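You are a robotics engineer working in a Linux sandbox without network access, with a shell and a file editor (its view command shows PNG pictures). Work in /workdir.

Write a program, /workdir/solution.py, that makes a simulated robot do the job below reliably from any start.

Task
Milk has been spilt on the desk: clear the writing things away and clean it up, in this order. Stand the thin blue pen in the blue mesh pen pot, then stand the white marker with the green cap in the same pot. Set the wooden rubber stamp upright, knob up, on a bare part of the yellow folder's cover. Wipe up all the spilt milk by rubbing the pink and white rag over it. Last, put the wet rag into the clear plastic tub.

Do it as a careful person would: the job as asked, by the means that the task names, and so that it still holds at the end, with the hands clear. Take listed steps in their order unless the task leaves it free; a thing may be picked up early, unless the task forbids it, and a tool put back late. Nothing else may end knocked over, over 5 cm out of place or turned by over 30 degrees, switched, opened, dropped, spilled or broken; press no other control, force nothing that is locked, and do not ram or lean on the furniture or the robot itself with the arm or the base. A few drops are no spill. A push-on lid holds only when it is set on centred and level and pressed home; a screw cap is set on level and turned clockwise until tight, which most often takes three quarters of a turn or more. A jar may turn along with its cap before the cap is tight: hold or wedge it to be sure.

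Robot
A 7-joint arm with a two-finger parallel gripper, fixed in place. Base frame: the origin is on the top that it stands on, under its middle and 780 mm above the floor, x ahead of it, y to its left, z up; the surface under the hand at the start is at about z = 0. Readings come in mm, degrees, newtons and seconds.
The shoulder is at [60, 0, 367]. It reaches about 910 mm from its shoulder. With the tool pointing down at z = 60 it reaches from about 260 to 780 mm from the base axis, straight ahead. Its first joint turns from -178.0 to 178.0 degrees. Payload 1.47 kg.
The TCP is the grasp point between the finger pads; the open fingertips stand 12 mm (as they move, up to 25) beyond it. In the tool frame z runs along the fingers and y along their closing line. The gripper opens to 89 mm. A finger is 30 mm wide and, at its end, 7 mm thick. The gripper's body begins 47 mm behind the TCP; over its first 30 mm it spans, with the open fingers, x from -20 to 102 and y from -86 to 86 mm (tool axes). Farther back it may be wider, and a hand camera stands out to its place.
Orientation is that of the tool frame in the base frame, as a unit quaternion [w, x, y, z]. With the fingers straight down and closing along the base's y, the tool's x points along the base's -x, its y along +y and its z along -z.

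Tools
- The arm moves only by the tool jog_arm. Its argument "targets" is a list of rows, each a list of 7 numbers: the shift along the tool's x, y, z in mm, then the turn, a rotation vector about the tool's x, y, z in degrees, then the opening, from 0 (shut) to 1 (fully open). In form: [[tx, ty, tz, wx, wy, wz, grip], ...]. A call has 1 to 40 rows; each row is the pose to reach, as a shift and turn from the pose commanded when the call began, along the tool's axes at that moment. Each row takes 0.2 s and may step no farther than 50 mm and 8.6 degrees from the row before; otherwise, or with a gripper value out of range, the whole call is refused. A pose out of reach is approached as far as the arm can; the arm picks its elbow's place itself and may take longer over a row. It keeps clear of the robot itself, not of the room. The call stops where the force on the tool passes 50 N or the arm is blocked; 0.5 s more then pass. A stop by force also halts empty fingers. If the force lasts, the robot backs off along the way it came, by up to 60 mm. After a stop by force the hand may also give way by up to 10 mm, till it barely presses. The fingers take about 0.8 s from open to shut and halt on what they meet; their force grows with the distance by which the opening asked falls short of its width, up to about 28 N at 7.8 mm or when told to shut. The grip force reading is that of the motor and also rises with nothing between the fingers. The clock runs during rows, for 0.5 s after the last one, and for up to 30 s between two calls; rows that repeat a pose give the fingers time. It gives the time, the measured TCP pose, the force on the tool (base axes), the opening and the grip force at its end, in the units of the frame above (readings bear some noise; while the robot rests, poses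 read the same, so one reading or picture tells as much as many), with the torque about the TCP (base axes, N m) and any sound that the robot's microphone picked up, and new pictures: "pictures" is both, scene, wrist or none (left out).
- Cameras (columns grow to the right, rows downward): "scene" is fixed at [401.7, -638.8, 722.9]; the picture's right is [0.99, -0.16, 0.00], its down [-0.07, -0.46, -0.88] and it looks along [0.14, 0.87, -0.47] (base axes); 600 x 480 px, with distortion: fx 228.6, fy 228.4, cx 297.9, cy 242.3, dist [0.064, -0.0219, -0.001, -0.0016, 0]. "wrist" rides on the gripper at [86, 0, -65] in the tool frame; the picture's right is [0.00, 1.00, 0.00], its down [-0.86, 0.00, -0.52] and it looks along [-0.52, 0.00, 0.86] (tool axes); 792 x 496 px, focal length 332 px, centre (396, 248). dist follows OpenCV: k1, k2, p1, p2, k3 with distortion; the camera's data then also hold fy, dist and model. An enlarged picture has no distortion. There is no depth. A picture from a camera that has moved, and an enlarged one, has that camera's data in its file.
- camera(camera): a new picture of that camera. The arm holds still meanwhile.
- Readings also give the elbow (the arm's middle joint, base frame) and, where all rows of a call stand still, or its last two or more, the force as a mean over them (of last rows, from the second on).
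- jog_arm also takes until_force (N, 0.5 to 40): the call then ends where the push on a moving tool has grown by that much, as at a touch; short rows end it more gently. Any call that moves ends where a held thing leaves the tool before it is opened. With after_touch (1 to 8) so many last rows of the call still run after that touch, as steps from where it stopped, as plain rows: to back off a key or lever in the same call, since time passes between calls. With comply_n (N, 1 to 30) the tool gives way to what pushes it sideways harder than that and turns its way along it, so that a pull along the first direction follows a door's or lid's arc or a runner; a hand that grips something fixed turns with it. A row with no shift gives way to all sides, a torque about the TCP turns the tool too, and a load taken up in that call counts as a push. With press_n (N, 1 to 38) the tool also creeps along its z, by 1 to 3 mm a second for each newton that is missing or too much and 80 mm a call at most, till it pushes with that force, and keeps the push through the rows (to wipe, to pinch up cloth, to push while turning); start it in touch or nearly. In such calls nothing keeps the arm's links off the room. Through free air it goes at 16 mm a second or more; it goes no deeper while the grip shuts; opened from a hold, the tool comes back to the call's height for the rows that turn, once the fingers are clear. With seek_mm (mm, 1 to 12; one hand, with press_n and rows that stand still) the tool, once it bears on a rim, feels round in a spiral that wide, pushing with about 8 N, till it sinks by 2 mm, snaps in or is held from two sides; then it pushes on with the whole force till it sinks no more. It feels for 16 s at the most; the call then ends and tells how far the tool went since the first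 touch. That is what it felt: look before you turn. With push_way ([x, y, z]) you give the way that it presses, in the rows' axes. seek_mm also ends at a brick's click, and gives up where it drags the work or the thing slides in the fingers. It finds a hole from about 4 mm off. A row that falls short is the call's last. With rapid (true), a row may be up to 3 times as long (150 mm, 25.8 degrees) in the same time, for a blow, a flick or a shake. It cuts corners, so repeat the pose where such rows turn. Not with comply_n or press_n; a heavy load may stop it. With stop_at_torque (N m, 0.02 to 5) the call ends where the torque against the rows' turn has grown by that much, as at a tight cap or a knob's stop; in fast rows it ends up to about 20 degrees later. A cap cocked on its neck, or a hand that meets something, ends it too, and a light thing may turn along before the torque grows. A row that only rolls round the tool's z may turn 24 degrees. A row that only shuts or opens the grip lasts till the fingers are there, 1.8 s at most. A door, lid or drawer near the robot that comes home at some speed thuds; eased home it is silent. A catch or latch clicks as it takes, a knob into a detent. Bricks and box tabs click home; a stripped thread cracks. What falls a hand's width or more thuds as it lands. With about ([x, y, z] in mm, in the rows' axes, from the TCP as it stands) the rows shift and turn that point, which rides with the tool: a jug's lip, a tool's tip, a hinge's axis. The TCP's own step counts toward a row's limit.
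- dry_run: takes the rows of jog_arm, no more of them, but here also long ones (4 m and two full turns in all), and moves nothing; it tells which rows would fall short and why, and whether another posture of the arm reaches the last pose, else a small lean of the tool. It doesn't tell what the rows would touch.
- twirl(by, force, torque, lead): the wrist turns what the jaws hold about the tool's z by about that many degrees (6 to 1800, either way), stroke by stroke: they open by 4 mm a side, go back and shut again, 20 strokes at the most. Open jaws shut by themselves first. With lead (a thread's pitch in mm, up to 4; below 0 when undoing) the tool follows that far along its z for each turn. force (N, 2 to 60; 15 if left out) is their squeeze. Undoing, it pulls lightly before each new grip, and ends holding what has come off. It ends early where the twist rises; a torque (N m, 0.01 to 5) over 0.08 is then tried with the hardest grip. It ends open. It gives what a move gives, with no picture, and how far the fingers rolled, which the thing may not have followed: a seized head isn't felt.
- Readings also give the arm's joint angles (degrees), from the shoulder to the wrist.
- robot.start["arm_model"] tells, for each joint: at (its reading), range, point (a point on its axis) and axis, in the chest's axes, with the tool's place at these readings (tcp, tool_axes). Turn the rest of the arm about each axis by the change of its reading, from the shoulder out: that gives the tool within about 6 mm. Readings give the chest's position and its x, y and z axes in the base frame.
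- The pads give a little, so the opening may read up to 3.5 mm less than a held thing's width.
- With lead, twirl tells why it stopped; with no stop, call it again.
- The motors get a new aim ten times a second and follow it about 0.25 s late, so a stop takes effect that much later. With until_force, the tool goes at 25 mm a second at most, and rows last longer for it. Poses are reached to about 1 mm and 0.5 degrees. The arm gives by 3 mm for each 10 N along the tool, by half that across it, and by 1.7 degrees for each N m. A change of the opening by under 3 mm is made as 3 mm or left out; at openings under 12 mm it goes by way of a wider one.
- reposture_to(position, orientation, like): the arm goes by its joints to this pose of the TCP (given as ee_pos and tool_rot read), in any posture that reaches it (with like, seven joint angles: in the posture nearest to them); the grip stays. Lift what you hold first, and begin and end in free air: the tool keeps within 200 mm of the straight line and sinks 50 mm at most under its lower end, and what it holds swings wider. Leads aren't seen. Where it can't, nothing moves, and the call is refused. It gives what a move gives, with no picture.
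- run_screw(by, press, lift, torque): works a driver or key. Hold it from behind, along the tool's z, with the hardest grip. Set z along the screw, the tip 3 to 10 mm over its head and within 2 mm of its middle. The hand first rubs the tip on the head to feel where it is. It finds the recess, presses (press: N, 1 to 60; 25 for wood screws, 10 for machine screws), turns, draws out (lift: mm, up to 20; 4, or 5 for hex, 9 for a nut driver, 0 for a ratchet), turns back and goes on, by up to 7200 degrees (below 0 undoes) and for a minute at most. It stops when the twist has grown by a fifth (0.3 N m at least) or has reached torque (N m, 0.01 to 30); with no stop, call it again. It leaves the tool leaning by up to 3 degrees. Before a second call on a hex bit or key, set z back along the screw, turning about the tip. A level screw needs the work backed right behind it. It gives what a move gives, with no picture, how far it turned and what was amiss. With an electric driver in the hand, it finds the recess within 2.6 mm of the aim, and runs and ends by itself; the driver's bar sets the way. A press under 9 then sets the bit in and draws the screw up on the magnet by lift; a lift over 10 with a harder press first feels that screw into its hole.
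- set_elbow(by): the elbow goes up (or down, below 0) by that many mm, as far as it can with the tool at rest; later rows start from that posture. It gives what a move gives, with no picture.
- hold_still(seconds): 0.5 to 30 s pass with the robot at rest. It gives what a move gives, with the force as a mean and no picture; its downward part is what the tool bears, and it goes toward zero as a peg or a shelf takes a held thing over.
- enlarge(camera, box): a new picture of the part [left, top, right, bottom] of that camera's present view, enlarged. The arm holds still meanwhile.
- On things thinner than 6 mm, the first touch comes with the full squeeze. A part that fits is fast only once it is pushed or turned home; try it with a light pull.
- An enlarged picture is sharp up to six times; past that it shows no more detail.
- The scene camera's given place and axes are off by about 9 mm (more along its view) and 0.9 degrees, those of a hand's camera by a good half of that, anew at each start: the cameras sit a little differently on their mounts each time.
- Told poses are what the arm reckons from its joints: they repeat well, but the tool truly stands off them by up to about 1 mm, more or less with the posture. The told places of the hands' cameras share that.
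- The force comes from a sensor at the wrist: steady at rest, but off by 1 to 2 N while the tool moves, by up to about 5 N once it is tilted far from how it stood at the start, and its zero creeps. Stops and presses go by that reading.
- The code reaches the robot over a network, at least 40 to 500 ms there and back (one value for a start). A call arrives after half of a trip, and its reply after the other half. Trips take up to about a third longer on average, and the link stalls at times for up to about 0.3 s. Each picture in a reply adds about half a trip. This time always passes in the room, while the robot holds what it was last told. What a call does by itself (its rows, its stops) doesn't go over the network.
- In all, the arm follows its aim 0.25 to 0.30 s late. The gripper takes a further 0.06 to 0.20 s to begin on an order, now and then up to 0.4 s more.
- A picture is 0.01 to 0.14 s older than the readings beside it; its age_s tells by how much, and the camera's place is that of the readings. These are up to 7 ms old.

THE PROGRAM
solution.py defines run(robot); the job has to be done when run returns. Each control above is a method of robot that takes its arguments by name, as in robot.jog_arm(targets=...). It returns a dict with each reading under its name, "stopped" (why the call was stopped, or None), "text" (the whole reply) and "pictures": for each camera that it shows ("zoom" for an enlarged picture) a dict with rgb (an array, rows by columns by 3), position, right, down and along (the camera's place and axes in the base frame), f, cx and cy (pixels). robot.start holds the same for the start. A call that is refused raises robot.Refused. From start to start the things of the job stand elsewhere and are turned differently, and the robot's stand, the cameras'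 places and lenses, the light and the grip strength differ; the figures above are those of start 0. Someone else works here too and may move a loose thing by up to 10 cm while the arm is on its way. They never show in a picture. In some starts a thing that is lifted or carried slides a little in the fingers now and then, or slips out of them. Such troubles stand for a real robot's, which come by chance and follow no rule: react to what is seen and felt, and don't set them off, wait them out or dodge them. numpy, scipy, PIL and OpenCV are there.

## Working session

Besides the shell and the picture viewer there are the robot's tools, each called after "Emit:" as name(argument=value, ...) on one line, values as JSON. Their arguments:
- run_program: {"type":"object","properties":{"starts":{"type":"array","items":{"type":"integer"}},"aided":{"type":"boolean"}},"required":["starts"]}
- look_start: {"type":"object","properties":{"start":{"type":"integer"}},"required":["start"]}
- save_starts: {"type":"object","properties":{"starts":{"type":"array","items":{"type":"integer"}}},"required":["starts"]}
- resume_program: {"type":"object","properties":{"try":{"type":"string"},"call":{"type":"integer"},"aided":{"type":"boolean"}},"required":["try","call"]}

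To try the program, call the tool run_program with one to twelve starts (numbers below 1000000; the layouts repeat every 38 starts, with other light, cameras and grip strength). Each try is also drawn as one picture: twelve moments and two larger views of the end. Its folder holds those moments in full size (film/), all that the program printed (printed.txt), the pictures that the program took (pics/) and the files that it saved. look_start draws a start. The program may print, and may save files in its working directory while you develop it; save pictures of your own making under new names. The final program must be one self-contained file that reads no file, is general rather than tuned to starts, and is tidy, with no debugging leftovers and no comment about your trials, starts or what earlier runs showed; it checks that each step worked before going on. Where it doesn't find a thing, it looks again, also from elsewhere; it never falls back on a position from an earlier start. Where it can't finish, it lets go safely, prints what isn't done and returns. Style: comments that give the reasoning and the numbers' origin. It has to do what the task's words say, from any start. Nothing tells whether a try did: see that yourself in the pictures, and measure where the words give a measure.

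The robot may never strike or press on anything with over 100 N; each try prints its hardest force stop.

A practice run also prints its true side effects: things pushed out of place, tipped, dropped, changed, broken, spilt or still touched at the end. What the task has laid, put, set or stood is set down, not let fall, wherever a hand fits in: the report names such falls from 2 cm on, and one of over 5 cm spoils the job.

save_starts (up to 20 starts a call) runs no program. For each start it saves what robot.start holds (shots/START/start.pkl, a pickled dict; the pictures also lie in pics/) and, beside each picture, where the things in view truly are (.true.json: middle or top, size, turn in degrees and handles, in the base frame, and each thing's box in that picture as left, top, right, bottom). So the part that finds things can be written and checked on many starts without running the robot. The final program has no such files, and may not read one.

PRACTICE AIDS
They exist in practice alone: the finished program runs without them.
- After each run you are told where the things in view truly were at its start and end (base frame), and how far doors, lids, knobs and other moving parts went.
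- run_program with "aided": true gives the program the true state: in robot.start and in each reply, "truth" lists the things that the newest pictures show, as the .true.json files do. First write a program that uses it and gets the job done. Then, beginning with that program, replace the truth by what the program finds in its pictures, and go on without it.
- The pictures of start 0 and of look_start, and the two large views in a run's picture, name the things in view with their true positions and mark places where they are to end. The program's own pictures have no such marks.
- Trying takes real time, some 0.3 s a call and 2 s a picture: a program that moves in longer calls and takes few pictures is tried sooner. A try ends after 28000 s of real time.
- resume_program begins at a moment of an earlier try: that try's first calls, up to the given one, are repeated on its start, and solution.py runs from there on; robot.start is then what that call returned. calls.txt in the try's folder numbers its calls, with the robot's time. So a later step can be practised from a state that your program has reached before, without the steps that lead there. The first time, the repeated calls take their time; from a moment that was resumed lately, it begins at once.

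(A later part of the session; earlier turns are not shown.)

```bash
cd /workdir && cat src/p5_scene.py src/p6_plan.py
```

```text
# ----------------------------------------------------------------------------------
# What is known of the desk
# ----------------------------------------------------------------------------------

def onto(plane, points):
    """The points, moved up or down into the x-y plane of a pose."""
    return points - UP * dot(points - plane.pos, plane.rot[:, 2]) / plane.rot[2, 2]


def yellow_area(views, plane):
    """The points of the plane that the largest yellow patch covers."""
    chart = Chart(np.array([400.0, 0.0, 0.0]), 900, 4.0)
    points = onto(plane, chart.points)
    return np.vstack([points[patch] for patch in patches(overlay(views, "yellow", points) > 0.5)[:1]]
                     + [np.zeros((0, 3))])


def folder_outline(views, plane):
    """The folder's pose in a plane, from the oblong round its yellow; None unless all of it shows."""
    points = yellow_area(views, plane)
    if len(points) < 500:
        return None
    middle, sides, angle = cv2.minAreaRect(points[:, :2].astype(np.float32))
    if np.any(np.abs(np.sort(sides)[::-1] / 2 - FOLDER.half) > 20):
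        return None
    centre, along = onto(plane, at_height(middle, 0)), heading(angle + 90 * (sides[0] < sides[1]))
    return Pose(centre, frame(plane.rot[:, 2], np.cross(UP, along * np.sign(along @ centre))))


def cover_plane(views, folder):
    """The plane in which all views show the yellow's outline at the same place."""
    grid = np.stack(combinations(range(-190, 191, 3), range(-140, 141, 3), 0), -1)
    points = folder.pos + grid @ folder.rot.T
    yellows = [blur(view.colour("yellow"), 1.5) for view in views]
    seen = np.array([view.sample(blur(view.clear, 4), points) > 0.99 for view in views])

    def plane(terms):
        return Pose(at_height(folder.pos, terms[0]), frame([*terms[1:] / 100, 1], folder.rot[:, 1]))

    def discord(terms):
        shown = seen * [v.sample(y, onto(plane(terms), points)) for v, y in zip(views, yellows)]
        return (seen * (shown - shown.sum(0) / np.maximum(seen.sum(0), 1)) ** 2).sum()

    simplex = [folder.pos[2], 0, 0] + np.vstack([np.zeros(3), 8 * np.eye(3)])
    return plane(optimize.minimize(discord, simplex[0], method="Nelder-Mead", options={
        "initial_simplex": simplex, "xatol": 0.2, "fatol": 1.0}).x)


def colour_cast(views, folder):
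    """The (red, yellow) of the white paper on the folder, where it isn't overexposed."""
    points = apply(folder.rot, np.stack(combinations(*[range(-110, 111, 6)] * 2, 0), -1)) + folder.pos
    samples = []
    for view in views:
        logs = view.sample(view.logs, points)[view.sample(view.clear, points) > 0.99]
        samples.append(logs[(length(logs[:, :2]) < 0.25) & (logs[:, 2] > 4) & (logs[:, 2] < 5.45)])
    samples = np.vstack(samples)
    return np.median(samples[:, :2], 0) if len(samples) > 30 else np.zeros(2)


class Scene:
    """The latest pose of each rigid thing, and the areas that paper, rag and milk cover."""

    def __init__(self, folder):
        self.poses = {FOLDER: folder}
        self.room = Pose(level(folder.pos), turn(UP, bearing(folder.rot[:, 0])))
        self.chart = Chart(self.in_room(-80, -200), 560, 2.5)
        self.survey = []
        self.bare = self.top = self.rag = self.milk = None
        # Behind the folders stand a computer and a screen, 300 mm high. On the robot's side
        # of them lie plugs and leads up to 62 mm high, on the other side a keyboard.
        self.fixtures = STAND + [
            block(self.in_room(-100, 400), self.room.rot, np.array([700, 305, 330])),
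            block(self.in_room(-440, -10), self.room.rot, np.array([255, 150, 62])),
            block(self.in_room(290, 50), self.room.rot, np.array([105, 75, 32]))]
        local = (self.chart.points - self.room.pos) @ self.room.rot
        self.in_range = (np.abs(local[..., :2] - [-100, -210]) < [460, 340]).all(-1) \
            & (gap(self.fixtures, self.chart.points[..., None, :] + 20 * UP, 0) > 0)

    def in_room(self, x, y, z=0.0):
        """A point given from the folder's middle, along its long side and across."""
        return self.room.pos + self.room.rot @ [x, y, z]

    def solids(self, *without):
        return self.fixtures + [thing.solid(pose) for thing, pose in self.poses.items()
                                if thing not in without]

    def on_cover(self, points):
        return onto(self.poses[FOLDER], points)

    def inside_cover(self, points):
        folder = self.poses[FOLDER]
        return -outside(np.abs((self.on_cover(points) - folder.pos) @ folder.rot[:, :2]) - FOLDER.half)

    def bare_room(self, points):
        """How far the points lie from the paper and from the cover's edge."""
        return lookup(self.bare, self.chart.cell(points))

    def free_spots(self):
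        """Places all over the desk, and how far each lies from its edge, the spill and all things."""
        room = self.chart.depth(self.top if self.milk is None else self.top & ~self.milk)[::6, ::6]
        spots = self.chart.points[::6, ::6][room > 0]
        return spots, np.minimum(room[room > 0], gap(self.solids(), spots[:, None] + 10 * UP, 0))

    def ground(self, thing):
        """The height of what a thing lies on."""
        centres = compose(self.poses[thing], Pose(thing.spheres[:, :3], np.eye(3))).pos
        return max((centres[:, 2] - thing.spheres[:, 3]).min(), 0.0)

    def in_pot(self, stick):
        """Whether the stick's foot is on the pot's floor and its head stands out of the mouth."""
        (foot, head), pot = stick.ends(self.poses[stick]), self.poses[POT].pos
        if foot[2] > 25 or head[2] < POT.height:
            return False
        at_rim = foot + (head - foot) * (POT.height - foot[2]) / (head[2] - foot[2])
        return max(length(level(foot - pot)), length(level(at_rim - pot))) < POT.radius + 4

    def on_bare_cover(self, stamp):
        """Whether the stamp stands upright with all its sole on the yellow."""
        pose = self.poses[stamp]
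        corners = pose.pos + np.stack(combinations([-1, 1], [-1, 1], 0), -1) * stamp.half @ pose.rot.T
        return pose.rot[2, 2] > 0.95 and (self.bare_room(corners) > 0).all()

    # Finding. One view tells only how a thing has slid about; several tell its height too.

    def prepare(self, thing, views):
        for view in views:
            if thing is STAMP and "raised wood" not in view.maps:
                view.mark_raised_wood(self.survey)

    def best_fit(self, thing, views):
        return max(self.fits(thing, views), key=lambda each: each.score, default=Fit(None, 0.0))

    def search(self, thing, views):
        """Notes the thing's best fit in these views, if it is good enough; tells whether it is."""
        best = self.best_fit(thing, views)
        if best.score > thing.sure:
            self.note(thing, best.pose)
        return best.score > thing.sure

    def review(self, thing, views):
        """Follows a thing that has moved. False only if it is missing where it should show.

        A glance is less exact than a survey, so a known pose stays unless it is clearly beaten.
        """
        self.prepare(thing, views)
        (old,), (sight,) = appraise(thing, pick(self.poses[thing], None), views)
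        if old > thing.sure + 0.1:
            return True
        best, hidden = self.best_fit(thing, views), sight < 0.6
        if best.score > max(old + 0.12, thing.sure + 0.17 * hidden):
            self.note(thing, best.pose)
        return best.score > thing.sure or hidden

    def note(self, thing, pose):
        """What stands in the pot moves with it."""
        if thing is POT and POT in self.poses:
            for stick in (PEN, MARKER):
                if stick in self.poses and self.in_pot(stick):
                    self.poses[stick] = shifted(self.poses[stick], pose.pos - self.poses[POT].pos)
        self.poses[thing] = pose

    def seeds(self, thing, views, colour, height, size, count):
        """Likely places of a coloured part. Between surveys, things move by 100 mm at most."""
        allowed = self.in_range
        if thing in self.poses and views is not self.survey:
            allowed = allowed & (length(level(self.chart.points - self.poses[thing].pos)) < 180)
        values = np.zeros(allowed.shape, np.float32)
        values[allowed] = overlay(views, colour, self.chart.points[allowed] + height * UP)
        return peaks(self.chart, values, size, count) + height * UP

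    def fits(self, thing, views):
        """The best fit for each way in which the thing may rest."""
        starts = [pick(self.poses[thing], None)] if thing in self.poses else []
        if thing is POT:
            starts.append(spread(self.seeds(POT, views, "blue", 0, 70, 5), np.eye(3)[None]))
        elif thing is TUB:
            starts.append(spread(self.seeds(TUB, views, "lilac", 0, 110, 4), yaws(15, 180)))
        elif thing is STAMP:
            starts += self.stamp_starts(views)
        else:
            starts.append(spread(self.seeds(thing, views, thing.colour, thing.radius, 20, 25),
                                 yaws(10) @ turn([0, 1, 0], 90.0), thing.coloured))
        fits = [fit(thing, poses, views, SLIDING) for poses in starts if len(poses.pos)]
        # An unusual way of resting has to earn its place by a clearly better score.
        if thing is STAMP:
            return [Fit(pose, value - 0.1 * (pose.rot[2, 2] < 0.5)) for pose, value in fits]
        if len(views) > 1 and isinstance(thing, Stick):
            fits += [Fit(pose, value - 0.06) for pose, value in self.propped_fits(thing, views)]
        return fits

    def stamp_starts(self, views):
        """Upright or on its side, on the desk or on the cover."""
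        self.prepare(STAMP, views)
        folder, starts = self.poses[FOLDER], []
        lying = yaws(15) @ turn([1, 0, 0], 90.0)
        for rots, height in ((yaws(30, 180), STAMP.knob), (lying, STAMP.radius)):
            knobs = self.seeds(STAMP, views, "raised wood", height, 28, 12)
            starts.append(spread(knobs[self.inside_cover(knobs) < 0], rots, STAMP.knob))
            knobs = self.seeds(STAMP, views, "raised wood", height + folder.pos[2], 28, 12)
            knobs = self.on_cover(knobs[self.inside_cover(knobs) > 0]) + height * UP
            starts.append(spread(knobs, folder.rot @ rots, STAMP.knob))
        return starts

    def propped_fits(self, stick, views):
        """Fits for a stick that stands in the pot, or lies on top of something."""
        points = np.vstack([self.seeds(stick, views, stick.colour, z, 20, 10) for z in (20, 40)])
        pitches = turn([0, 1, 0], np.array([70.0, 90.0, 110.0]))
        starts = [spread(points, (yaws(15)[:, None] @ pitches).reshape(-1, 3, 3), stick.coloured)]
        if POT in self.poses:
            foot, rim, sign = combinations(range(37), range(24), [1, -1])
            feet = self.poses[POT].pos + np.vstack([[0, 0, 0], 16 * circle(12), 31 * circle(24)])[foot]
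            upward = unit(self.poses[POT].pos + (37 - stick.radius) * circle(24)[rim]
                          + (POT.height - 4) * UP - feet)
            starts.append(Pose(feet + 4 * UP + stick.half * upward,
                               frame(sign[:, None] * upward, np.array([0, 1.0, 0]))))
        return [fit(stick, poses, views, FLOATING, 2) for poses in starts if len(poses.pos)]

    def map_cover(self, views):
        """Fits the cover's slope, and maps how much bare room there is round each spot of it."""
        found = folder_outline(views, cover_plane(views, self.poses[FOLDER]))
        if found is None:
            raise Trouble("the yellow folder can't be made out")
        self.poses[FOLDER] = found
        yellow = overlay(views, "yellow", self.on_cover(self.chart.points)) > 0.5
        self.bare = self.chart.depth(self.chart.closed(yellow, 5)).astype(np.float32)

    def map_milk(self, views):
        """The desk's top, and the spill: a smooth white patch with desk cloth all round it."""
        chart = self.chart
        white = overlay(views, "white", chart.points) > 0.5
        cloth = (overlay(views, "cloth", chart.points) > 0.5) & self.in_range
        self.top = ndimage.binary_fill_holes(
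            patches(chart.closed(cloth | (self.inside_cover(chart.points) > -50), 25))[0])
        smooth = overlay(views, "smooth", chart.points) > 0.5
        # Opening by 14 mm removes the marker's barrel and the flat parts of the rag.
        for core in patches(chart.opened(white & smooth, 14)):
            patch = chart.grown(core, 25) & white
            around = chart.grown(patch, 18) & ~chart.grown(patch, 6)
            if (cloth & (self.inside_cover(chart.points) < 0))[around].mean() > 0.6:
                self.milk = patch
                return

    def rag_area(self, views, height):
        """The pink and white patch with the most pink, as it shows at a height; or None."""
        chart = self.chart
        points = chart.points + height * UP
        pink = (overlay(views, "pink", points) > 0.4) & self.in_range
        white = (overlay(views, "white", points) > 0.4) & chart.grown(pink, 45)
        if self.milk is not None:
            white &= ~chart.grown(self.milk, 4)
        whole = chart.opened(chart.closed(pink | white, 7), 8)
        rag = max(patches(whole), key=lambda patch: pink[patch].sum(), default=whole)
        return rag if pink[rag].sum() * chart.step ** 2 > 300 else None

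    def map_rag(self, views):
        self.rag = self.rag_area(views, 10)      # about the height of its folds

    def rag_has_moved(self, views):
        """Whether the desk's cloth now shows where the rag lay."""
        return overlay(views, "cloth", self.chart.points[self.rag] + 10 * UP).mean() > 0.4


# ----------------------------------------------------------------------------------
# Candidate poses. Each function gives tool poses with their costs; the arm's reach is
# weighed afterwards. Called again after a fresh look, it lists them in the same order.
# ----------------------------------------------------------------------------------

Candidates = namedtuple("Candidates", "poses cost")
Plan = namedtuple("Plan", "cost index pose joints")
HOVER = 55.0      # the hand comes down to a grip from this far above it
RAG_ROOM = 22.0   # kept between a wiping hand and other things, for the bunched rag


def plans(candidates, rise, solids, near, swing=170):
    """The candidates that the arm can come straight down to from `rise` above, best first."""
    stations = [shifted(candidates.poses, rise * UP), candidates.poses]
    return [Plan(cost, index, pick(candidates.poses, index), joints)
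            for cost, index, joints in rank(candidates.cost, stations, solids, near, swing)]


def with_clearance(poses, cost, solids, opening, wanted=14.0):
    """Adds the cost of the hand's clearance, for the poses that aren't ruled out already."""
    cost, open_ = cost.astype(float), np.isfinite(cost)
    cost[open_] += tightness(hand_gap(solids, pick(poses, open_), opening), wanted)
    return Candidates(poses, cost)


def leaning(azimuth, tilt):
    """Directions that lean from straight down toward the azimuth."""
    tilt = np.radians(tilt)[:, None]
    return np.sin(tilt) * heading(azimuth) - np.cos(tilt) * UP


def viewpoints(eyes, target, tops):
    """Tool poses that put the camera at the eyes, on the target, with the picture's top as given."""
    aim = unit(target - eyes)
    rot = frame(aim, np.cross(aim, tops)) @ frame(CAMERA_AIM, np.array([0, 1.0, 0])).T
    return Pose(eyes - rot @ CAMERA_PLACE, rot)


def grips(scene, thing, opening):
    """Grips across a thing's axis, with the fingers slanting toward the end that is to go down."""
    pose, ground = scene.poses[thing], scene.ground(thing)
    axis = pose.rot[:, 2]
    hold, slant, roll, flip = combinations(range(len(thing.holds)), thing.slants,
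                                           np.arange(0.0, 360, 5), [1, -1])
    place, cost = np.array(thing.holds, float)[hold].T
    point, down = pose.pos + np.outer(place, axis), -np.outer(np.sign(place), axis)
    across = turn(axis, roll) @ unit(np.cross(UP, axis) + [0, 1e-3, 0])
    inward = np.cross(across, down)
    angle = np.radians(slant)[:, None]
    rot = frame(np.cos(angle) * down + np.sin(angle) * inward, flip[:, None] * across)

    # A thin thing is taken with the pads' lower corners, a thick one with their middles.
    shut = 2 * thing.radius
    on_pad = np.outer(-np.clip(rot[:, 2, 0] / 0.4, -1, 1), [max(15 - thing.radius, 0), 0, 0]) \
        + [0, 0, fingertip(shut) - min(12, 1.6 * thing.radius)]
    pos = point - apply(rot, on_pad)
    sunk = ground - pos[:, 2] + np.maximum(tip_drop(rot, opening), tip_drop(rot, shut))
    pos -= inward * (np.maximum(sunk, 0) / np.maximum(-inward[:, 2], 0.2))[:, None]
    # How far the pads reach past the axis: with too little, the thing is squeezed out.
    corners = pos[:, None] + tip_corners(shut) @ rot.mT
    bite = dot(corners - point[:, None], inward[:, None]).max((1, 2))

    cost = cost + ((slant - thing.best_slant) / 25) ** 2 + tightness(bite, 4.6, 1.2)
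    cost[(rot[:, 2, 2] > -0.3) | (np.abs(across[:, 2]) > 0.45)] = np.inf
    beneath = [FOLDER] if ground > 6 else []
    return with_clearance(Pose(pos, rot), cost, scene.solids(thing, *beneath), opening)


def put_downs(scene, thing, grip, goals, cost, rise, opening):
    """Tool poses that lower a held thing straight down to the goals without touching anything."""
    solids = scene.solids(thing, FOLDER)
    clearance = np.min([gap_at(solids, shifted(goals, share * rise * UP), thing.spheres)
                        for share in (0, 0.2, 0.4, 0.6, 0.8)], 0)
    poses = compose(goals, invert(grip))
    cost = np.where(poses.rot[:, 2, 2] < 0.1, cost + tightness(clearance, 16, -3), np.inf)
    return with_clearance(poses, cost, scene.solids(thing), opening)


def into_pot(scene, stick, grip, opening):
    """The stick's free end goes to the pot's floor; it leans a little toward where it may rest."""
    offsets = np.vstack([[0, 0, 0], 11 * circle(8), 21 * circle(12)])
    foot, azimuth, tilt, spin = combinations(range(len(offsets)), np.arange(0.0, 360, 45),
                                             [5.0, 12.0, 19.0], np.arange(0.0, 360, 20))
    upward = -leaning(azimuth + 180, tilt)
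    free_end = math.copysign(1, grip.rot[:, 2] @ (grip.pos - [0, 0, fingertip(0)]))
    goals = Pose(scene.poses[POT].pos + offsets[foot] + POT.floor * UP + stick.half * upward,
                 frame(-free_end * upward, heading(spin)))
    # Leaning on the near rim, it leaves room for the next; its head should not overhang the spill.
    to_milk = unit(scene.chart.points[scene.milk].mean(0) - scene.poses[POT].pos)
    cost = 0.08 * np.abs(11 - dot(offsets[foot], heading(azimuth))[:, 0]) \
        + 0.7 * np.maximum(heading(azimuth) @ to_milk, 0)
    return put_downs(scene, stick, grip, goals, cost, stick.rise, opening)


def aside(scene, thing, grip, opening):
    """A thing lies or stands on the freest part of the desk, with both fingers equally low."""
    spots, room = scene.free_spots()
    spots = spots[np.argsort(-room)[:24:4]]
    if thing is STAMP:
        goals = spread(spots, yaws(30))
    else:
        lying = yaws(30)[:, None] @ turn([0, 1, 0], 90.0) @ yaws(15)
        goals = spread(spots + thing.radius * UP, lying.reshape(-1, 3, 3))
    tools = goals.rot @ grip.rot.T
    cost = 10 * np.abs(tools[:, 2, 1]) + 3 * (1 + tools[:, 2, 2])
    return put_downs(scene, thing, grip, goals, cost, thing.rise, opening)


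def onto_cover(scene, stamp, grip, opening):
    """The stamp stands square on the sloping cover, well within the bare part at any turn."""
    spots = scene.on_cover(scene.chart.points[::5, ::5].reshape(-1, 3))
    margin = scene.bare_room(spots) - length(stamp.half[:2])
    goals = spread(spots[margin > 8], scene.poses[FOLDER].rot @ yaws(20))
    cost = np.repeat(tightness(margin[margin > 8], 36), 18)
    return put_downs(scene, stamp, grip, goals, cost, stamp.rise, opening)


def upright_hands(toward, tilts):
    """Orientations with a level closing line, leaning any way; and a cost for leaning much."""
    azimuth, tilt, flip = combinations(toward + np.arange(0.0, 360, 20), tilts, [1, -1])
    return frame(leaning(azimuth, tilt), flip[:, None] * heading(azimuth + 90)), (tilt / 35) ** 2


def at_tips(points, rots):
    """Tool poses whose shut fingertips are at the points, the lowest corner at their height."""
    pos = points - fingertip(0) * level(rots[..., 2])
    return Pose(pos + tip_drop(rots, 0.0)[..., None] * UP, np.broadcast_to(rots, pos.shape + (3,)))


def pinches(scene, opening):
    """Pinches near the rag's middle, so that it hangs short. The tips stay 2 mm off the desk."""
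    middle = scene.chart.points[scene.rag].mean(0)
    spots = middle + np.vstack([[0, 0, 0], 15 * circle(6), 30 * circle(8)])
    rots, tilting = upright_hands(bearing(middle), [5.0, 20.0, 30.0, 40.0, 50.0])
    spot, rot = combinations(range(len(spots)), range(len(rots)))
    depth = lookup(scene.chart.depth(scene.rag).astype(np.float32), scene.chart.cell(spots))
    cost = (length(spots - middle)[spot] / 18) ** 2 + tightness(depth, 25, 8)[spot] + tilting[rot]
    return with_clearance(at_tips(spots[spot] + 2 * UP, rots[rot]), cost, scene.solids(), opening)


def zigzag(points, angle):
    """Strokes at the angle that cover the points. They lie 22 mm apart: a finger is 30 wide."""
    axes = turn(UP, angle)
    along, across = (points @ axes)[:, :2].T
    path = []
    for number, y in enumerate(np.linspace(across.min() + 5, across.max() - 5,
                                           2 + int(np.ptp(across) / 22))):
        xs = along[np.abs(across - y) < 11]
        if len(xs):
            stroke = np.linspace(xs.min(), xs.max(), 2 + int(np.ptp(xs) / 22))[::(-1) ** number]
            path += [(x, y, 0) for x in stroke]
    return np.array(path) @ axes.T


def drawn_in(points, middle, rot, solids):
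    """The points, each moved toward the middle until a wiping hand there is clear of all things."""
    tried = middle + (points - middle)[:, None] * np.linspace(1, 0, 15)[:, None]
    clearance = hand_gap(solids, at_tips(tried + 2 * UP, rot), 0.0)
    enough = clearance >= np.minimum(RAG_ROOM, clearance.max(1, keepdims=True))
    return tried[np.arange(len(points)), enough.argmax(1)]


def wiping_hand(scene, area, near):
    """The hand's best orientation for an area, a landing spot beside it, and the posture there.

    The rag lands on the bare desk: it is to be rubbed over the milk, not laid on it.
    """
    solids, points = scene.solids(), scene.chart.points[area]
    middle = points.mean(0)
    outline = points[np.argmax(points @ circle(12).T, 0)]
    spots, room = scene.free_spots()
    way = middle + (spots - middle)[:, None] * np.linspace(0, 1, 8)[:, None]
    landing = spots[np.argmin(tightness(room, 75) + length(spots - middle) / 100
                              + tightness(gap(solids, way + 10 * UP, 0), 50))]
    rots, cost = upright_hands(bearing(middle), [5.0, 20.0, 30.0, 40.0, 50.0])
    passed = np.vstack([outline, np.linspace(middle, landing, 5)]) + 2 * UP
    clearance = hand_gap(solids, at_tips(passed, rots[:, None]), 0.0)
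    cost = cost + (np.maximum(RAG_ROOM - clearance[:, :12], 0) / 10).mean(1) * 4 \
        + tightness(clearance[:, 12:].min(1), RAG_ROOM, 4)
    stations = [at_tips(point, rots) for point in (landing + RAG.rise * UP, landing, *outline[::2])]
    for option in rank(cost, stations, solids, near)[:1]:
        return rots[option.index], landing, option.joints
    raise Trouble("the spill can't be reached")


def into_tub(scene, opening):
    """The tips end 30 mm over the tub's floor, on the folded rag, which is widest along their x."""
    tub = scene.poses[TUB]
    rots, cost = upright_hands(bearing(tub.rot[:, 0]), [1.0, 12.0, 24.0, 36.0])
    cost = cost + 8 * (rots[:, :, 1] @ tub.rot[:, 0]) ** 2
    return with_clearance(at_tips(tub.pos + 30 * UP, rots), cost, scene.solids(), opening, 8)
```

```bash
cd /workdir && cat src/p7_eyes.py src/p8_job.py src/p9_run.py
```

```text
# ----------------------------------------------------------------------------------
# Looking
# ----------------------------------------------------------------------------------

# Eye, target and the picture's top for a survey, from the robot's base along the folder's
# sides. Together they show each part of the desk from three sides or more.
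SURVEY = [((560, 130, 560), (600, 170, 0), 20), ((690, 70, 430), (760, 70, 0), 0),
          ((585, -170, 400), (600, -60, 0), 90), ((540, 60, 400), (510, 10, 0), 0),
          ((480, -130, 400), (330, -35, 0), 0), ((460, 60, 390), (250, -5, 0), 0)]


class Eyes:
    """Takes pictures with both cameras, and keeps the scene up to date by them."""

    def __init__(self, robot, arm):
        self.robot, self.arm = robot, arm
        self.fixed = robot.camera(camera="scene")["pictures"]["scene"]
        self.errors = dict.fromkeys(("wrist", "scene"), (np.zeros(6), np.zeros(2)))
        self.calibrated = set()
        self.scene = None

    def solids(self):
        if self.scene is None:      # until the desk is known, stay above the screen's height
            return STAND + [lambda p: p[..., 2] - 310]
        return self.scene.solids()

    def snap(self):
        view = View(self.robot.camera(camera="wrist")["pictures"]["wrist"],
                    finger_outlines(self.arm.pose, self.arm.width))
        view.correct(*self.errors["wrist"])
        return view

    def watch(self, point, width):
        """The fixed camera's enlarged view of so many mm round a point, or of the nearest part."""
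        arm, whole = self.arm, View(self.fixed, [])
        local = (point - whole.place) @ whole.axes
        slope = local[:2] / max(local[2], 150)
        middle = whole.middle + whole.focal * slope * (1 + self.fixed["dist"][0] * min(slope @ slope, 1))
        size = np.array(whole.rgb.shape[1::-1], float)
        half = size / 2 * np.clip(whole.focal * width / max(local[2], 150) / size[0], 1 / 6, 0.9)
        middle = np.clip(middle, half + 1, size - half - 1)
        box = np.round([*(middle - half), *(middle + half)]).astype(int).tolist()
        view = View(self.robot.enlarge(camera="scene", box=box)["pictures"]["zoom"],
                    finger_outlines(arm.pose, arm.width) + arm_outlines(arm.pose, arm.joints))
        view.correct(*self.errors["scene"])
        return view

    def glance(self, point):
        """Views from where the hand is. The fixed camera often shows what the fingers hide."""
        return [self.snap()] + ([self.watch(point, 460)] if "scene" in self.calibrated else [])

    def look(self, poses, cost):
        """A list with the view from the best of these poses; empty if none can be reached."""
        arm, solids = self.arm, self.solids()
        cost = cost + tightness(arm.clearance(poses, solids), 40, 15)
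        for option in rank(cost, [poses], solids, arm.joints)[:3]:
            if arm.travel(option.joints, solids):
                return [self.snap()]
        return []

    def look_from(self, eye, target, top):
        """Looks from about there; the eye may give way outward or upward, the picture may turn."""
        out, up, roll = combinations([0, 50], [0, 50], [0, -15, 15, -30, 30, -60, 60])
        eyes = eye + np.outer(out, unit(level(eye))) + np.outer(up, UP)
        return self.look(viewpoints(eyes, target, heading(top + roll)),
                         (out + up) / 30 + (roll / 17) ** 2)

    def look_at(self, target, count=2, distance=290):
        """Steep, close views of a point, from places at least 120 mm apart."""
        azimuth, tilt, top = combinations(np.arange(0.0, 360, 45), [12.0, 24.0, 36.0],
                                          np.arange(0.0, 360, 30))
        eyes = target - distance * leaning(azimuth, tilt)
        poses, cost, views = viewpoints(eyes, target, heading(top)), (tilt / 16) ** 2, []
        for _ in range(count):
            views += self.look(poses, cost)
            for view in views[-1:]:
                cost = np.where(length(eyes - view.place) < 120, np.inf, cost)
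        return views

    def find_folder(self):
        """Looks ahead, then to either side, from high up, until the whole folder has been seen."""
        plane = Pose(25 * UP, np.eye(3))      # the cover's mean height
        for azimuth in (0.0, 50.0, -50.0):
            views = self.look_from(480 * heading(azimuth) + 620 * UP, 540 * heading(azimuth), azimuth)
            yellow = yellow_area(views, plane) if views else []
            if len(yellow) > 200 and folder_outline(views, plane) is None:
                toward = bearing(yellow.mean(0))
                views += self.look_from(470 * heading(toward - 15) + 600 * UP,
                                        600 * heading(toward), toward)
            folder = folder_outline(views, plane) if views else None
            if folder is not None:
                return folder
        raise Trouble("the yellow folder is nowhere to be seen")

    def survey(self, held):
        """Looks the whole desk over and finds everything on it anew."""
        self.scene = scene = self.scene or Scene(self.find_folder())
        axes, views, fixed = scene.room.rot, [], []
        for number, (eye, target, top) in enumerate(SURVEY):
            views += self.look_from(axes @ eye, axes @ target, bearing(axes[:, 0]) + top)
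            if "scene" not in self.calibrated and number % 2:
                fixed.append(self.watch(axes @ [540, 20, 0], 800))
        if len(views) < 3:
            raise Trouble("the desk can't be looked over")
        self.calibrate(views, fixed, Chart(axes @ [520, 0, 0], 480, 1.5))
        scene.survey = views
        if STAMP not in scene.poses or scene.inside_cover(scene.poses[STAMP].pos) < 0:
            scene.map_cover(views)
        if scene.milk is None:
            scene.map_milk(views)
        if held is not RAG:
            scene.map_rag(views)
        for thing in RIGID:
            if thing is not held:
                self.locate(thing)

    def calibrate(self, views, fixed, chart):
        """The wrist camera is set right by its own views, the fixed one by the wrist camera's."""
        if "wrist" not in self.calibrated:
            mount, agreeing = calibrate(views, itertools.combinations(views, 2), chart, [5, 0.5])
            self.set_right("wrist", views, mount, colour_cast(views, self.scene.poses[FOLDER]), agreeing)
        if fixed:
            for _ in range(2):      # it starts far off, and finds more matches the second time
                mount, agreeing = calibrate(fixed, itertools.product(fixed, views), chart, [10, 0.9])
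            spots = chart.points[::8, ::8].reshape(-1, 3)
            cloth = spots[overlay(views, "cloth", spots) > 0.9]
            self.set_right("scene", fixed, mount, cast_between(fixed, views, cloth), agreeing)

    def set_right(self, camera, views, mount, cast, agreeing):
        self.errors[camera] = mount, cast
        for view in views:
            view.correct(mount, cast)
        if agreeing > 100:      # good views give several hundred
            self.calibrated.add(camera)

    def locate(self, thing):
        """Seeks a thing in the survey; where its best fit is weak, looks there closely as well."""
        scene = self.scene
        for _ in range(2):
            best = scene.best_fit(thing, scene.survey)
            if best.pose is None:
                break
            scene.poses[thing] = best.pose
            if best.score > thing.sure + 0.1:
                return
            closer = self.look_at(at_height(best.pose.pos, 30))
            scene.survey += closer
            if closer and scene.search(thing, closer):
                return
            del scene.poses[thing]
        scene.poses.pop(thing, None)


# ----------------------------------------------------------------------------------
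# The job
# ----------------------------------------------------------------------------------

class Job:
    def __init__(self, robot):
        self.robot, self.arm = robot, Arm(robot)
        self.eyes = Eyes(robot, self.arm)
        self.stale = True       # whether the desk has to be surveyed before going on
        self.held = None        # the thing in the fingers, and its pose in tool axes
        self.grip = None
        self.rounds = 0         # how often the rag has been over the spill
        self.wiped = False

    @property
    def scene(self):
        return self.eyes.scene

    def review(self, point, wanted=None):
        """Glances for whatever has been moved meanwhile; the wanted thing must not be missing."""
        scene, views = self.scene, self.eyes.glance(point)
        for thing in RIGID:
            if thing in scene.poses and not scene.review(thing, views) and thing is wanted:
                raise Trouble(f"the {thing.name} is no longer where it was")
        return views

    def need(self, *things):
        for thing in things:
            if thing not in self.scene.poses and thing is not self.held:
                raise Trouble(f"the {thing.name} is nowhere to be seen")
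        if self.scene.milk is None:
            raise Trouble("no spilt milk is to be seen")

    # Holding

    def hold(self, thing, grip):
        """Notes what is held. Shutting has drawn its axis into the plane between the pads."""
        axis = grip.rot[:, 2] * [1, 0, 1]
        self.held, self.grip = thing, Pose(grip.pos * [1, 0, 1], frame(axis, grip.rot[:, 1]))
        self.arm.load = np.column_stack([self.grip.pos + thing.spheres[:, :3] @ self.grip.rot.T,
                                         thing.spheres[:, 3]])

    def still_holds(self):
        """The pads give up to 3.5 mm, and a clip or a slanting hold adds a few."""
        return self.held.radius < self.arm.width < 2 * self.held.radius + 14

    def check_held(self):
        if not self.still_holds():
            raise Trouble(f"the {self.held.name} isn't in the fingers")

    def let_go(self, opening):
        self.arm.set_jaws(opening)
        self.held, self.arm.load, self.arm.limp = None, NO_LOAD, False

    def measure_grip(self, views):
        """Sees whether the held thing has swung about the closing line, or slid, between the pads."""
        thing, tool = self.held, self.arm.pose
        self.scene.prepare(thing, views)
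        # The cameras' remaining errors are taken up by small shifts, and prove no change.
        unchanged = fit(thing, pick(compose(tool, self.grip), None), views,
                        freedoms(0.7 * tool.rot.T, [0.7 * tool.rot[:, 0]]))
        reach = 24 if thing is STAMP else 90
        swing, along = combinations(np.arange(-75.0, 76, 3), np.arange(-reach, reach + 1, 4))
        pads, turns = (fingertip(0) - 8) * UP, turn([0, 1, 0], swing)
        starts = Pose(pads + apply(turns, self.grip.pos + np.outer(along, self.grip.rot[:, 2]) - pads),
                      turns @ self.grip.rot)
        found = fit(thing, compose(tool, starts), views,
                    freedoms([[2], [0.7], [2]] * tool.rot.T, [2 * tool.rot[:, 1]]))
        if found.score > max(thing.sure, unchanged.score + 0.08):
            self.hold(thing, compose(invert(tool), found.pose))

    # Pen, marker and stamp

    def choose_grip(self, thing, destination):
        """The grip that is best for both taking the thing and putting it down; and its opening."""
        scene, choices = self.scene, []
        for margin, cost in ((22, 0.0), (13, 1.5)):
            opening = 2 * thing.radius + margin
            options = plans(grips(scene, thing, opening), HOVER, scene.solids(), self.arm.joints)
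            for plan in options[:3]:
                grip = compose(invert(plan.pose), scene.poses[thing])
                ends = plans(destination(scene, thing, grip, opening), thing.rise, scene.solids(),
                             plan.joints, 90)
                if ends:
                    choices.append((cost + plan.cost + 0.5 * ends[0].cost, plan, opening))
            if choices and min(choice[0] for choice in choices) < 5:
                break
        if not choices:
            raise Trouble(f"the {thing.name} can't be reached")
        return min(choices, key=lambda choice: choice[0])[1:]

    def still_good(self, plan, candidates):
        """The plan's pose as a fresh look has it; None if that is blocked now or far off."""
        if plan.index >= len(candidates.cost):
            return None
        pose = pick(candidates.poses, plan.index)
        same = length(pose.pos - plan.pose.pos) < 20 and np.trace(pose.rot.T @ plan.pose.rot) > 2.93
        return pose if same and candidates.cost[plan.index] < plan.cost + 3 else None

    def reach_round(self, thing, destination):
        """Brings the open fingers round the thing; False if it turns out to have moved."""
        arm, scene = self.arm, self.scene
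        plan, opening = self.choose_grip(thing, destination)
        arm.set_jaws(opening)
        if not arm.travel(plan.joints, scene.solids()):
            raise Trouble(f"there is no way to the {thing.name}")
        self.review(plan.pose.pos, thing)
        pose, aimed_at = self.still_good(plan, grips(scene, thing, opening)), scene.poses[thing]
        if pose is None:
            return False
        arm.go(shifted(pose, HOVER * UP))
        lies_low = pose.pos[2] - tip_drop(pose.rot, opening) < scene.ground(thing) + 1.5
        if arm.touch_down(pose, 3 if lies_low else 0) > 5:
            raise Trouble(f"the fingers met something over the {thing.name}")
        self.review(pose.pos)
        if length(scene.poses[thing].pos - aimed_at.pos) > 12:
            arm.go(shifted(pose, HOVER * UP), speed=90)
            return False
        scene.poses[thing] = aimed_at
        return True

    def take(self, thing, destination):
        arm = self.arm
        if not any(self.reach_round(thing, destination) for _ in range(4)):
            raise Trouble(f"the {thing.name} isn't seen to lie still")
        arm.set_jaws(0)
        self.hold(thing, compose(invert(arm.pose), self.scene.poses.pop(thing)))
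        self.check_held()
        arm.go(shifted(arm.pose, HOVER * UP), speed=90)
        self.check_held()
        self.measure_grip(self.review(arm.pose.pos))

    def bring_over(self, destination, target, opening):
        """Carries the held thing over its place; gives the pose to sink to, or None to try anew."""
        arm, scene, thing = self.arm, self.scene, self.held
        options = plans(destination(scene, thing, self.grip, opening), thing.rise, scene.solids(),
                        arm.joints, 90)
        if not options and destination is not aside:
            self.put(aside)
        if not options:
            raise Trouble(f"the {thing.name} can't be put down as it was held")
        plan = options[0]
        if not arm.carry(shifted(plan.pose, thing.rise * UP), plan.joints, scene.solids()):
            raise Trouble(f"there is no way to carry the {thing.name}")
        self.check_held()
        self.measure_grip(self.review(plan.pose.pos, target))
        return self.still_good(plan, destination(scene, thing, self.grip, opening))

    def put(self, destination, target=None):
        arm, scene, thing = self.arm, self.scene, self.held
        opening = 2 * thing.radius + 20
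        pose = next(filter(None, (self.bring_over(destination, target, opening) for _ in range(4))), None)
        if pose is None:
            raise Trouble(f"the {thing.name} doesn't come to rest over its place")
        arm.go(shifted(pose, thing.rise * UP))
        if arm.touch_down(pose, 12) > 12:
            raise Trouble(f"the {thing.name} met something on its way down")
        self.check_held()
        if target is not None:
            aimed_at = scene.poses[target].pos
            self.review(aimed_at + 60 * UP, target)
            if length(scene.poses[target].pos - aimed_at) > 15:
                raise Trouble(f"the {target.name} has moved away")
        expected = compose(arm.pose, self.grip)
        self.let_go(opening)
        scene.poses[thing] = expected
        arm.go(shifted(arm.pose, 70 * UP), speed=70)
        arm.set_jaws(FULL_OPENING)

    def place(self, thing, destination, target, arrived):
        """Takes a thing to its place, unless it is there already, and looks whether it stays."""
        scene = self.scene
        if self.held is None:
            if arrived(thing):
                return
            self.take(thing, destination)
        self.put(destination, target)
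        views = self.eyes.look_at(at_height(scene.poses[thing].pos, 60))
        seen = [each for each in (target, thing) if each and views and scene.search(each, views)]
        if thing not in seen or not arrived(thing):
            raise Trouble(f"the {thing.name} isn't seen where it belongs")

    def stand_pen(self):
        self.need(PEN, POT)
        self.place(PEN, into_pot, POT, self.scene.in_pot)

    def stand_marker(self):
        self.need(MARKER, POT)
        self.place(MARKER, into_pot, POT, self.scene.in_pot)

    def set_stamp(self):
        self.need(STAMP)
        self.place(STAMP, onto_cover, None, self.scene.on_bare_cover)

    # Rag and milk

    def pinch_rag(self):
        """Gathers a fold between the fingers and lifts the rag until it hangs free."""
        arm, scene, opening = self.arm, self.scene, 70.0
        if scene.rag is None:
            raise Trouble("the rag is nowhere to be seen")
        options = plans(pinches(scene, opening), HOVER, scene.solids(), arm.joints)
        arm.set_jaws(opening)
        if not options or not arm.travel(options[0].joints, scene.solids()):
            raise Trouble("the rag can't be reached")
        pose = options[0].pose
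        for height in (HOVER, 0):
            arm.follow(shifted(pose, height * UP), until_force=12)
            if scene.rag_has_moved(self.review(pose.pos)):
                raise Trouble("the rag is no longer where it was")
        arm.set_jaws(0)
        self.held, arm.load, arm.limp = RAG, RAG.spheres, True
        self.check_held()
        arm.go(shifted(arm.pose, RAG.rise * UP), speed=90)
        self.check_held()

    def rub(self, area, angles):
        """Lands the rag beside the area, and rubs it over in zigzags at each of the angles."""
        arm, scene = self.arm, self.scene
        rot, landing, joints = wiping_hand(scene, area, arm.joints)
        points = scene.chart.points[area]
        if not arm.carry(at_tips(landing + RAG.rise * UP, rot), joints, scene.solids()):
            raise Trouble("there is no way to the spill")
        arm.go(at_tips(landing + 40 * UP, rot), speed=60)
        arm.touch_down(at_tips(landing + 4 * UP, rot), 3)
        for angle in angles:
            self.check_held()
            self.review(points.mean(0))
            path = drawn_in(zigzag(points, angle), points.mean(0), rot, scene.solids())
            arm.wipe(at_tips(path, rot))
            self.rounds += 1
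        arm.go(shifted(arm.pose, RAG.rise * UP), speed=90)
        self.check_held()

    def wipe_milk(self):
        """Rubs crosswise over the spill, which spreads by some 20 mm once it is touched."""
        scene = self.scene
        if self.wiped:
            return
        self.need()
        if self.held is None:
            self.pinch_rag()
        area = scene.chart.grown(scene.milk, 20) & scene.top
        toward = bearing(scene.chart.points[area].mean(0))
        self.rub(area, [toward, toward + 90])
        self.leftover_milk()
        self.wiped = True

    def leftover_milk(self):
        pass

    def stow_rag(self):
        arm, scene, opening = self.arm, self.scene, 40.0
        self.need(TUB)
        if self.held is None:
            self.pinch_rag()
        for _ in range(4):
            options = plans(into_tub(scene, opening), RAG.rise, scene.solids(), arm.joints)
            if not options or not arm.carry(shifted(options[0].pose, RAG.rise * UP),
                                            options[0].joints, scene.solids()):
                raise Trouble("there is no way to the tub")
            self.review(scene.poses[TUB].pos + 60 * UP, TUB)
            pose = self.still_good(options[0], into_tub(scene, opening))
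            if pose is not None:
                break
        else:
            raise Trouble("the tub isn't seen to stand still")
        self.check_held()
        arm.go(shifted(pose, RAG.rise * UP))
        arm.go(shifted(pose, 60 * UP), speed=50)
        arm.follow(pose, until_force=6)
        self.review(scene.poses[TUB].pos + 30 * UP)
        self.let_go(opening)
        arm.go(shifted(arm.pose, 110 * UP), speed=60)
        arm.set_jaws(FULL_OPENING)
        self.eyes.look_at(scene.poses[TUB].pos + 30 * UP)

    # Mending what went wrong

    def recover(self):
        """Gets the hand up and clear, with whatever it truly holds, ready for a fresh survey."""
        arm = self.arm
        self.stale = True
        if self.held is not None and not self.still_holds():
            self.let_go(max(arm.width + 15, 25))
        rise = 220 - arm.pose.pos[2]
        if rise > 0:
            arm.follow(shifted(arm.pose, rise * UP), speed=90)
        if self.held is None:
            arm.set_jaws(FULL_OPENING)

    def persist(self, step, attempts=3):
        """Tries a step until it has been seen to work; tells whether it did."""
        for _ in range(attempts):
            try:
                if self.stale:
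                    self.eyes.survey(self.held)
                    self.stale = False
                step()
                return True
            except (Trouble, self.robot.Refused) as trouble:
                print(f"Trying again: {trouble}")
                self.recover()
        return False

    def set_aside(self):
        """Empties the hand onto the free desk."""
        if self.held is RAG:
            spots, room = self.scene.free_spots()
        elif self.held is not None:
            self.put(aside)


def run(robot):
    job = Job(robot)
    steps = [("stand the pen in the pot", job.stand_pen),
             ("stand the marker in the pot", job.stand_marker),
             ("set the stamp on the folder", job.set_stamp),
             ("wipe up the milk", job.wipe_milk),
             ("put the rag into the tub", job.stow_rag)]
    for number, (_, step) in enumerate(steps):
        if not job.persist(step):
            job.persist(job.set_aside)
            print("Not done: " + "; ".join(words for words, _ in steps[number:]))
            return
    print("The job is done.")
```

```bash
cd /workdir && cat dev/x_log.py dev/lib.py dev/lv.py dev/t_plan.py dev/build.sh
```

```text
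# ---- development add-on: logs calls, compares estimates with the truth, saves replies ----
import pickle, time, traceback
_NAMES = {PEN: ('pen', 0), MARKER: ('marker pen', 0), POT: ('pen pot', 0), TUB: ('clear tub', 90), STAMP: ('rubber stamp', 0)}
_TRUTH, _LOG, _LINES, _print = {}, [], [], print
def print(*a, **k):
    line = ' '.join(map(str, a))
    _LINES.append(line)
    if line[:3] in ('Try', 'Not', 'The', 'Tra'):
        _print(line[:150])

np.set_printoptions(precision=1, suppress=True, linewidth=200)


class _Spy:
    def __init__(self, robot):
        self._r, self.start, self.Refused, self.n = robot, robot.start, robot.Refused, 0
        self._keep('start', {}, robot.start)

    def _keep(self, name, kw, r):
        d = dict(r)
        d['pictures'] = {k: dict(p, rgb=cv2.imencode('.png', np.asarray(p['rgb'], np.uint8))[1]) for k, p in (r.get('pictures') or {}).items() }
        _LOG.append((name, kw, d))
        for t in r.get('truth') or []:
            old = _TRUTH.get(t['name'])
            if old is not None and length(np.array(old['centre']) - t['centre']) > 4 and t['name'] in ('pen', 'pen pot', 'marker pen', 'clear tub', 'rubber stamp', 'yellow folder'):
                print(f"      TRUTH {t['name']} {old['centre']} -> {t['centre']}")
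            _TRUTH[t['name']] = t

    def __getattr__(self, name):
        def call(**kw):
            try:
                r = getattr(self._r, name)(**kw)
            except self.Refused as e:
                print(f'   ? {name} REFUSED {e}')
                _LOG.append((name, kw, str(e)))
                raise
            self.n += 1
            self._keep(name, kw, r)
            extra = {k: v for k, v in kw.items() if k not in ('targets', 'position', 'orientation', 'like', 'camera')}
            if 'ee_pos' in r and name not in ('camera', 'dry_run'):
                print(f"  {self.n:3d} t{r.get('t', 0):.0f} {name[:7]} {len(kw.get('targets', [])) or ''} {extra or ''} {np.array(r['ee_pos'])} F{np.array(r['ft_force'])} w{r['gripper_width']} {(r['stopped'] or '')[:90]} {r.get('sound') or r.get('sounds') or ''}")
            else:
                print(f"  {self.n:3d} {name} {r.get('would fall short', '')}")
            return r
        return call


def _centre(thing, pose):
    return pose.pos + {POT: 49, TUB: 30, STAMP: 39}.get(thing, 0) * pose.rot[:, 2]

_best = Scene.best_fit
def _logged_best(self, thing, views):
    t0 = time.process_time()
    best = _best(self, thing, views)
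    t = _TRUTH.get(_NAMES[thing][0])
    text = ''
    if best.pose is not None:
        centre = _centre(thing, best.pose)
        text = f"at {centre} z{np.round(best.pose.rot[:, 2], 2).tolist()}" + (f" err {centre - t['centre']}" if t else '')
    print(f"      fit {thing.name} {len(views)}v {best.score:.2f} {text} {time.process_time() - t0:.1f}s")
    return best
Scene.best_fit = _logged_best

_review = Scene.review
def _logged_review(self, thing, views):
    before = self.poses[thing]
    each = [appraise(thing, pick(before, None), [v]) for v in views] if thing is not STAMP else []
    out = _review(self, thing, views)
    (old,), (sight,) = appraise(thing, pick(before, None), views)
    print(f"      review {thing.name} old {old:.2f} sight {sight:.2f} {[(round(float(a[0]), 2), round(float(b[0]), 2)) for a, b in each]} {'' if out else 'MISSING'} {'CHANGED %.0f' % length(self.poses[thing].pos - before.pos) if self.poses[thing] is not before else ''}")
    return out
Scene.review = _logged_review

_measure = Job.measure_grip
def _logged_measure(self, views):
    before = self.grip
    _measure(self, views)
    thing, tool = self.held, self.arm.pose
    t = _TRUTH.get(_NAMES[thing][0])
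    each = [appraise(thing, pick(compose(tool, self.grip), None), [v]) for v in views]
    print(f"      grip {thing.name} {_centre(thing, self.grip)} z{np.round(self.grip.rot[:, 2], 2).tolist()} {[(round(float(a[0]), 2), round(float(b[0]), 2)) for a, b in each]}" + (f" truth {(t['centre'] - tool.pos) @ tool.rot}" if t else '') + (f' REGRIP from {_centre(thing, before)}' if before is not self.grip else ''))
Job.measure_grip = _logged_measure

_right = Eyes.set_right
def _logged_right(self, camera, views, mount, cast, agreeing):
    print('      calibration', camera, np.round(mount, 2).tolist(), np.round(cast.astype(float), 2).tolist(), agreeing)
    _right(self, camera, views, mount, cast, agreeing)
Eyes.set_right = _logged_right

for _class, _names in ((Eyes, ['survey']), (Job, ['take', 'put', 'choose_grip', 'recover', 'pinch_rag', 'rub', 'stow_rag', 'leftover_milk', 'set_aside'])):
    for _name in _names:
        def _wrap(f, _name=_name):
            def g(self, *a, **k):
                print(f"== {_name} {' '.join(getattr(x, 'name', '') for x in a)}")
                out = f(self, *a, **k)
                if _name == 'survey':
                    area = lambda m: None if m is None else f'{self.scene.chart.points[m].mean(0)} {m.sum() * 6.25:.0f}'
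                    print('      milk', area(self.scene.milk), 'rag', area(self.scene.rag))
                if _name == 'choose_grip':
                    print(f"      cost {out[0].cost:.1f} opening {out[1]} tilt {angle_between(out[0].pose.rot[:, 2], -UP):.0f} joints {np.round(out[0].joints)}")
                return out
            return g
        setattr(_class, _name, _wrap(getattr(_class, _name)))

_run = run
def run(robot):
    t0 = time.process_time()
    try:
        _run(_Spy(robot))
    except Exception:
        print(traceback.format_exc()); _print(traceback.format_exc()[-600:])
    finally:
        print('cpu', time.process_time() - t0)
        open('log.txt', 'w').write('\n'.join(_LINES) + '\n')
        pickle.dump(_LOG, open('log.pkl', 'wb'))
import glob,pickle,time,os,sys
sys.path.insert(0,'/workdir/dev')
from mont import mont
_src=''.join(open(f).read() for f in sorted(glob.glob('/workdir/src/p*.py')))
open('/workdir/tmp/all.py','w').write(_src)
exec(compile(_src,'/workdir/tmp/all.py','exec'))
np.set_printoptions(precision=2,suppress=True,linewidth=170)
SURV=[73,41,40,46,50,56,58,66,45,61,72,59]
CAST={73:(0,-.06),41:(0,-.08),40:(.04,0),46:(.03,-.07),50:(.04,-.06),56:(-.07,-.13),58:(.02,-.04),66:(.02,-.11),45:(.08,.02),61:(.05,-.04),72:(0,-.03),59:(.04,-.04)}
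def survey(n,cal=True):
    T,P=pickle.load(open(f'/workdir/runs/009_start{n}/survey.pkl','rb'))
    V=[]
    for p in P:
        if V and length(V[-1].told_place-p['position'])<3: continue
        R=np.stack([p[k] for k in ('right','down','along')],-1)@CAMERA_AXES.T; V.append(View(p,finger_outlines(Pose(p['position']-R@CAMERA_PLACE,R),88.8)))
    if cal:
        f=f'/workdir/tmp/cal{n}.npy'
        if not os.path.exists(f): np.save(f,calibrate(V,heading(T['yellow folder']['yaw']-6.)*550)[0])
        cast=np.array(CAST[n])
        for v in V: v.correct(np.load(f),cast)
    return T,V
def runlog(prefix):
    run=sorted(glob.glob(f'/workdir/runs/{prefix}'))[-1]
    return [e for e in pickle.load(open(run+'/log.pkl','rb')) if not isinstance(e[2],str)]
def pic(L,n,cam=None):
    P=L[n][2]['pictures']; p=P[cam] if cam else next(iter(P.values()))
    return dict(p,rgb=cv2.imdecode(p['rgb'],1))
def state(L,n):
    while 'ee_pos' not in L[n][2]: n-=1
    return L[n][2]
def pose_at(L,n):
    r=state(L,n); w,x,y,z=r['tool_rot']; return Pose(np.array(r['ee_pos'],float),Rotation.from_quat([x,y,z,w]).as_matrix())
def truth_at(L,n):
    T={}
    for e in L[:n+1]:
        for t in e[2].get('truth') or []: T[t['name']]=t
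    return T
class _Arm(Arm):
    def __init__(s,r): s.reply=r
def rawview(L,n):
    a=_Arm(state(L,n)); hid=finger_outlines(a.pose,a.width)
    return View(pic(L,n),hid+(arm_outlines(a.pose,a.joints) if L[n][1]['camera']=='scene' else []))
def logcal(L,prefix):
    import re
    txt=open(sorted(glob.glob(f'/workdir/runs/{prefix}'))[-1]+'/log.txt').read(); E={}
    for cam,m,c in re.findall(r'calibration (\w+) (\[.*?\]) (\[.*?\])',txt): E[cam]=np.array(eval(m)),np.array(eval(c))
    def view(n):
        v=rawview(L,n); v.correct(*E[L[n][1]['camera']]); return v
    return view
import sys,glob,pickle,cv2; sys.path.insert(0,'/workdir/dev')
from mont import mont
cols,sc=int(sys.argv[1]),float(sys.argv[2]); ims=[];names=[]
for a in sys.argv[3:]:
    if 'start' in a:
        L=[e for e in pickle.load(open(sorted(glob.glob(f'/workdir/runs/{a}'))[-1]+'/log.pkl','rb')) if not isinstance(e[2],str)]; run=a; continue
    p=next(iter(L[int(a)][2]['pictures'].values()))
    ims.append(cv2.resize(cv2.imdecode(p['rgb'],1)[...,::-1],None,fx=sc,fy=sc,interpolation=cv2.INTER_AREA)); names.append(f'{run} {a}')
mont(ims,cols,'/workdir/tmp/a.png',names)
# plan grips and put-downs on all 38 layouts from the truth
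import sys; sys.path.insert(0,'dev')
from lib import *
import json
def layout(i):
    T={}
    for f in glob.glob(f'shots/{i}/**/*.true.json',recursive=True):
        d=json.load(open(f))
        for t in (d if isinstance(d,list) else d.get('things',d)): T[t['name']]=t
    return T
def scene_of(T):
    f=T['yellow folder']; F=Pose(np.array(f['centre'])+[1,3,2.],turn(UP,f['yaw'])@turn([1,0,0],6.)); S=Scene(F)
    lie=lambda t,o:Pose(np.array(t['centre'],float),turn(UP,t['yaw']+o)@turn([0,1,0],90.))
    up=lambda t,o:Pose(level(t['centre']),turn(UP,t['yaw']+o))
    S.poses.update({PEN:lie(T['pen'],0),MARKER:lie(T['marker pen'],180),POT:up(T['pen pot'],0),TUB:up(T['clear tub'],90),STAMP:up(T['rubber stamp'],0)})
    loc=(S.chart.points-S.room.pos)@S.room.rot
    S.bare=S.chart.depth((np.abs(loc[...,:2]-[103,0])<[72,122]).all(-1)).astype(np.float32)
    D=turn(UP,f['yaw']-6); S.milk=length(S.chart.points-level(f['centre'])-D@[217,-325,0])<62
    S.rag=(np.abs((S.chart.points-level(f['centre'])-D@[264,-151,0])@D)[...,:2]<72).all(-1)
    S.top=S.in_range&(((S.chart.points-level(f['centre']))@D)[...,1]>-483)&(((S.chart.points-level(f['centre']))@D)[...,0]<345)
    return S
class FakeRobot:
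    camera=lambda camera:{'pictures':{'scene':None}}
    start={'joint angles':[0,-10,0,90,0,60,0],'gripper_width':88.8}
if __name__=='__main__':
  for i in map(int,sys.argv[1:]) if len(sys.argv)>1 else range(38):
    T=layout(i)
    try: S=scene_of(T)
    except KeyError as e: print(i,'missing',e); continue
    J=Job(FakeRobot); J.eyes.scene=S; line=f'{i:2d} '; t0=time.time()
    for th,dest in ((PEN,into_pot),(MARKER,into_pot),(STAMP,onto_cover)):
        try: p,o=J.choose_grip(th,dest)
        except Trouble as e: line+=f'{th.name} FAIL | '; continue
        grip=compose(invert(p.pose),S.poses.pop(th)); e=plans(dest(S,th,grip,2*th.radius+20),th.rise,S.solids(),p.joints,90)[0]
        S.poses[th]=compose(e.pose,grip); R=p.pose.rot
        line+=f"{th.name[:3]} c{p.cost:.1f}+{e.cost:.1f} o{o:.0f} t{angle_between(R[:,2],-UP):.0f} s{np.degrees(np.arcsin(abs(R[2,1]))):.0f} {'U' if R[2,0]>0 else 'D'} dq{np.abs(e.joints-p.joints).max():.0f} | "
    r=plans(pinches(S,70),HOVER,S.solids(),J.arm.joints); t=plans(into_tub(S,40),190,S.solids(),J.arm.joints)
    line+=f"rag c{r[0].cost:.1f} t{angle_between(r[0].pose.rot[:,2],-UP):.0f} " if r else 'rag FAIL '
    line+=f"tub c{t[0].cost:.1f} " if t else 'tub FAIL '
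    try:
        area=S.chart.grown(S.milk,20); rot,land,q=wiping_hand(S,area,J.arm.joints); pts=S.chart.points[area]; z=zigzag(pts,0.); d=drawn_in(z,pts.mean(0),rot,S.solids())
        line+=f"wipe t{angle_between(rot[:,2],-UP):.0f} az{bearing(rot[:,2])-bearing(pts.mean(0)):.0f} {'U' if rot[2,0]>0 else 'D'} in{length(z-d).max():.0f} land{(land-pts.mean(0))[:2]}"
    except Trouble as e: line+='wipe FAIL'
    print(line,f'{time.time()-t0:.0f}s',flush=True)
#!/bin/bash
# build solution.py from the parts, plus optional dev add-ons
cd /workdir && cat src/p*.py "$@" > solution.py && python3 -m py_compile solution.py && wc -l solution.py
```

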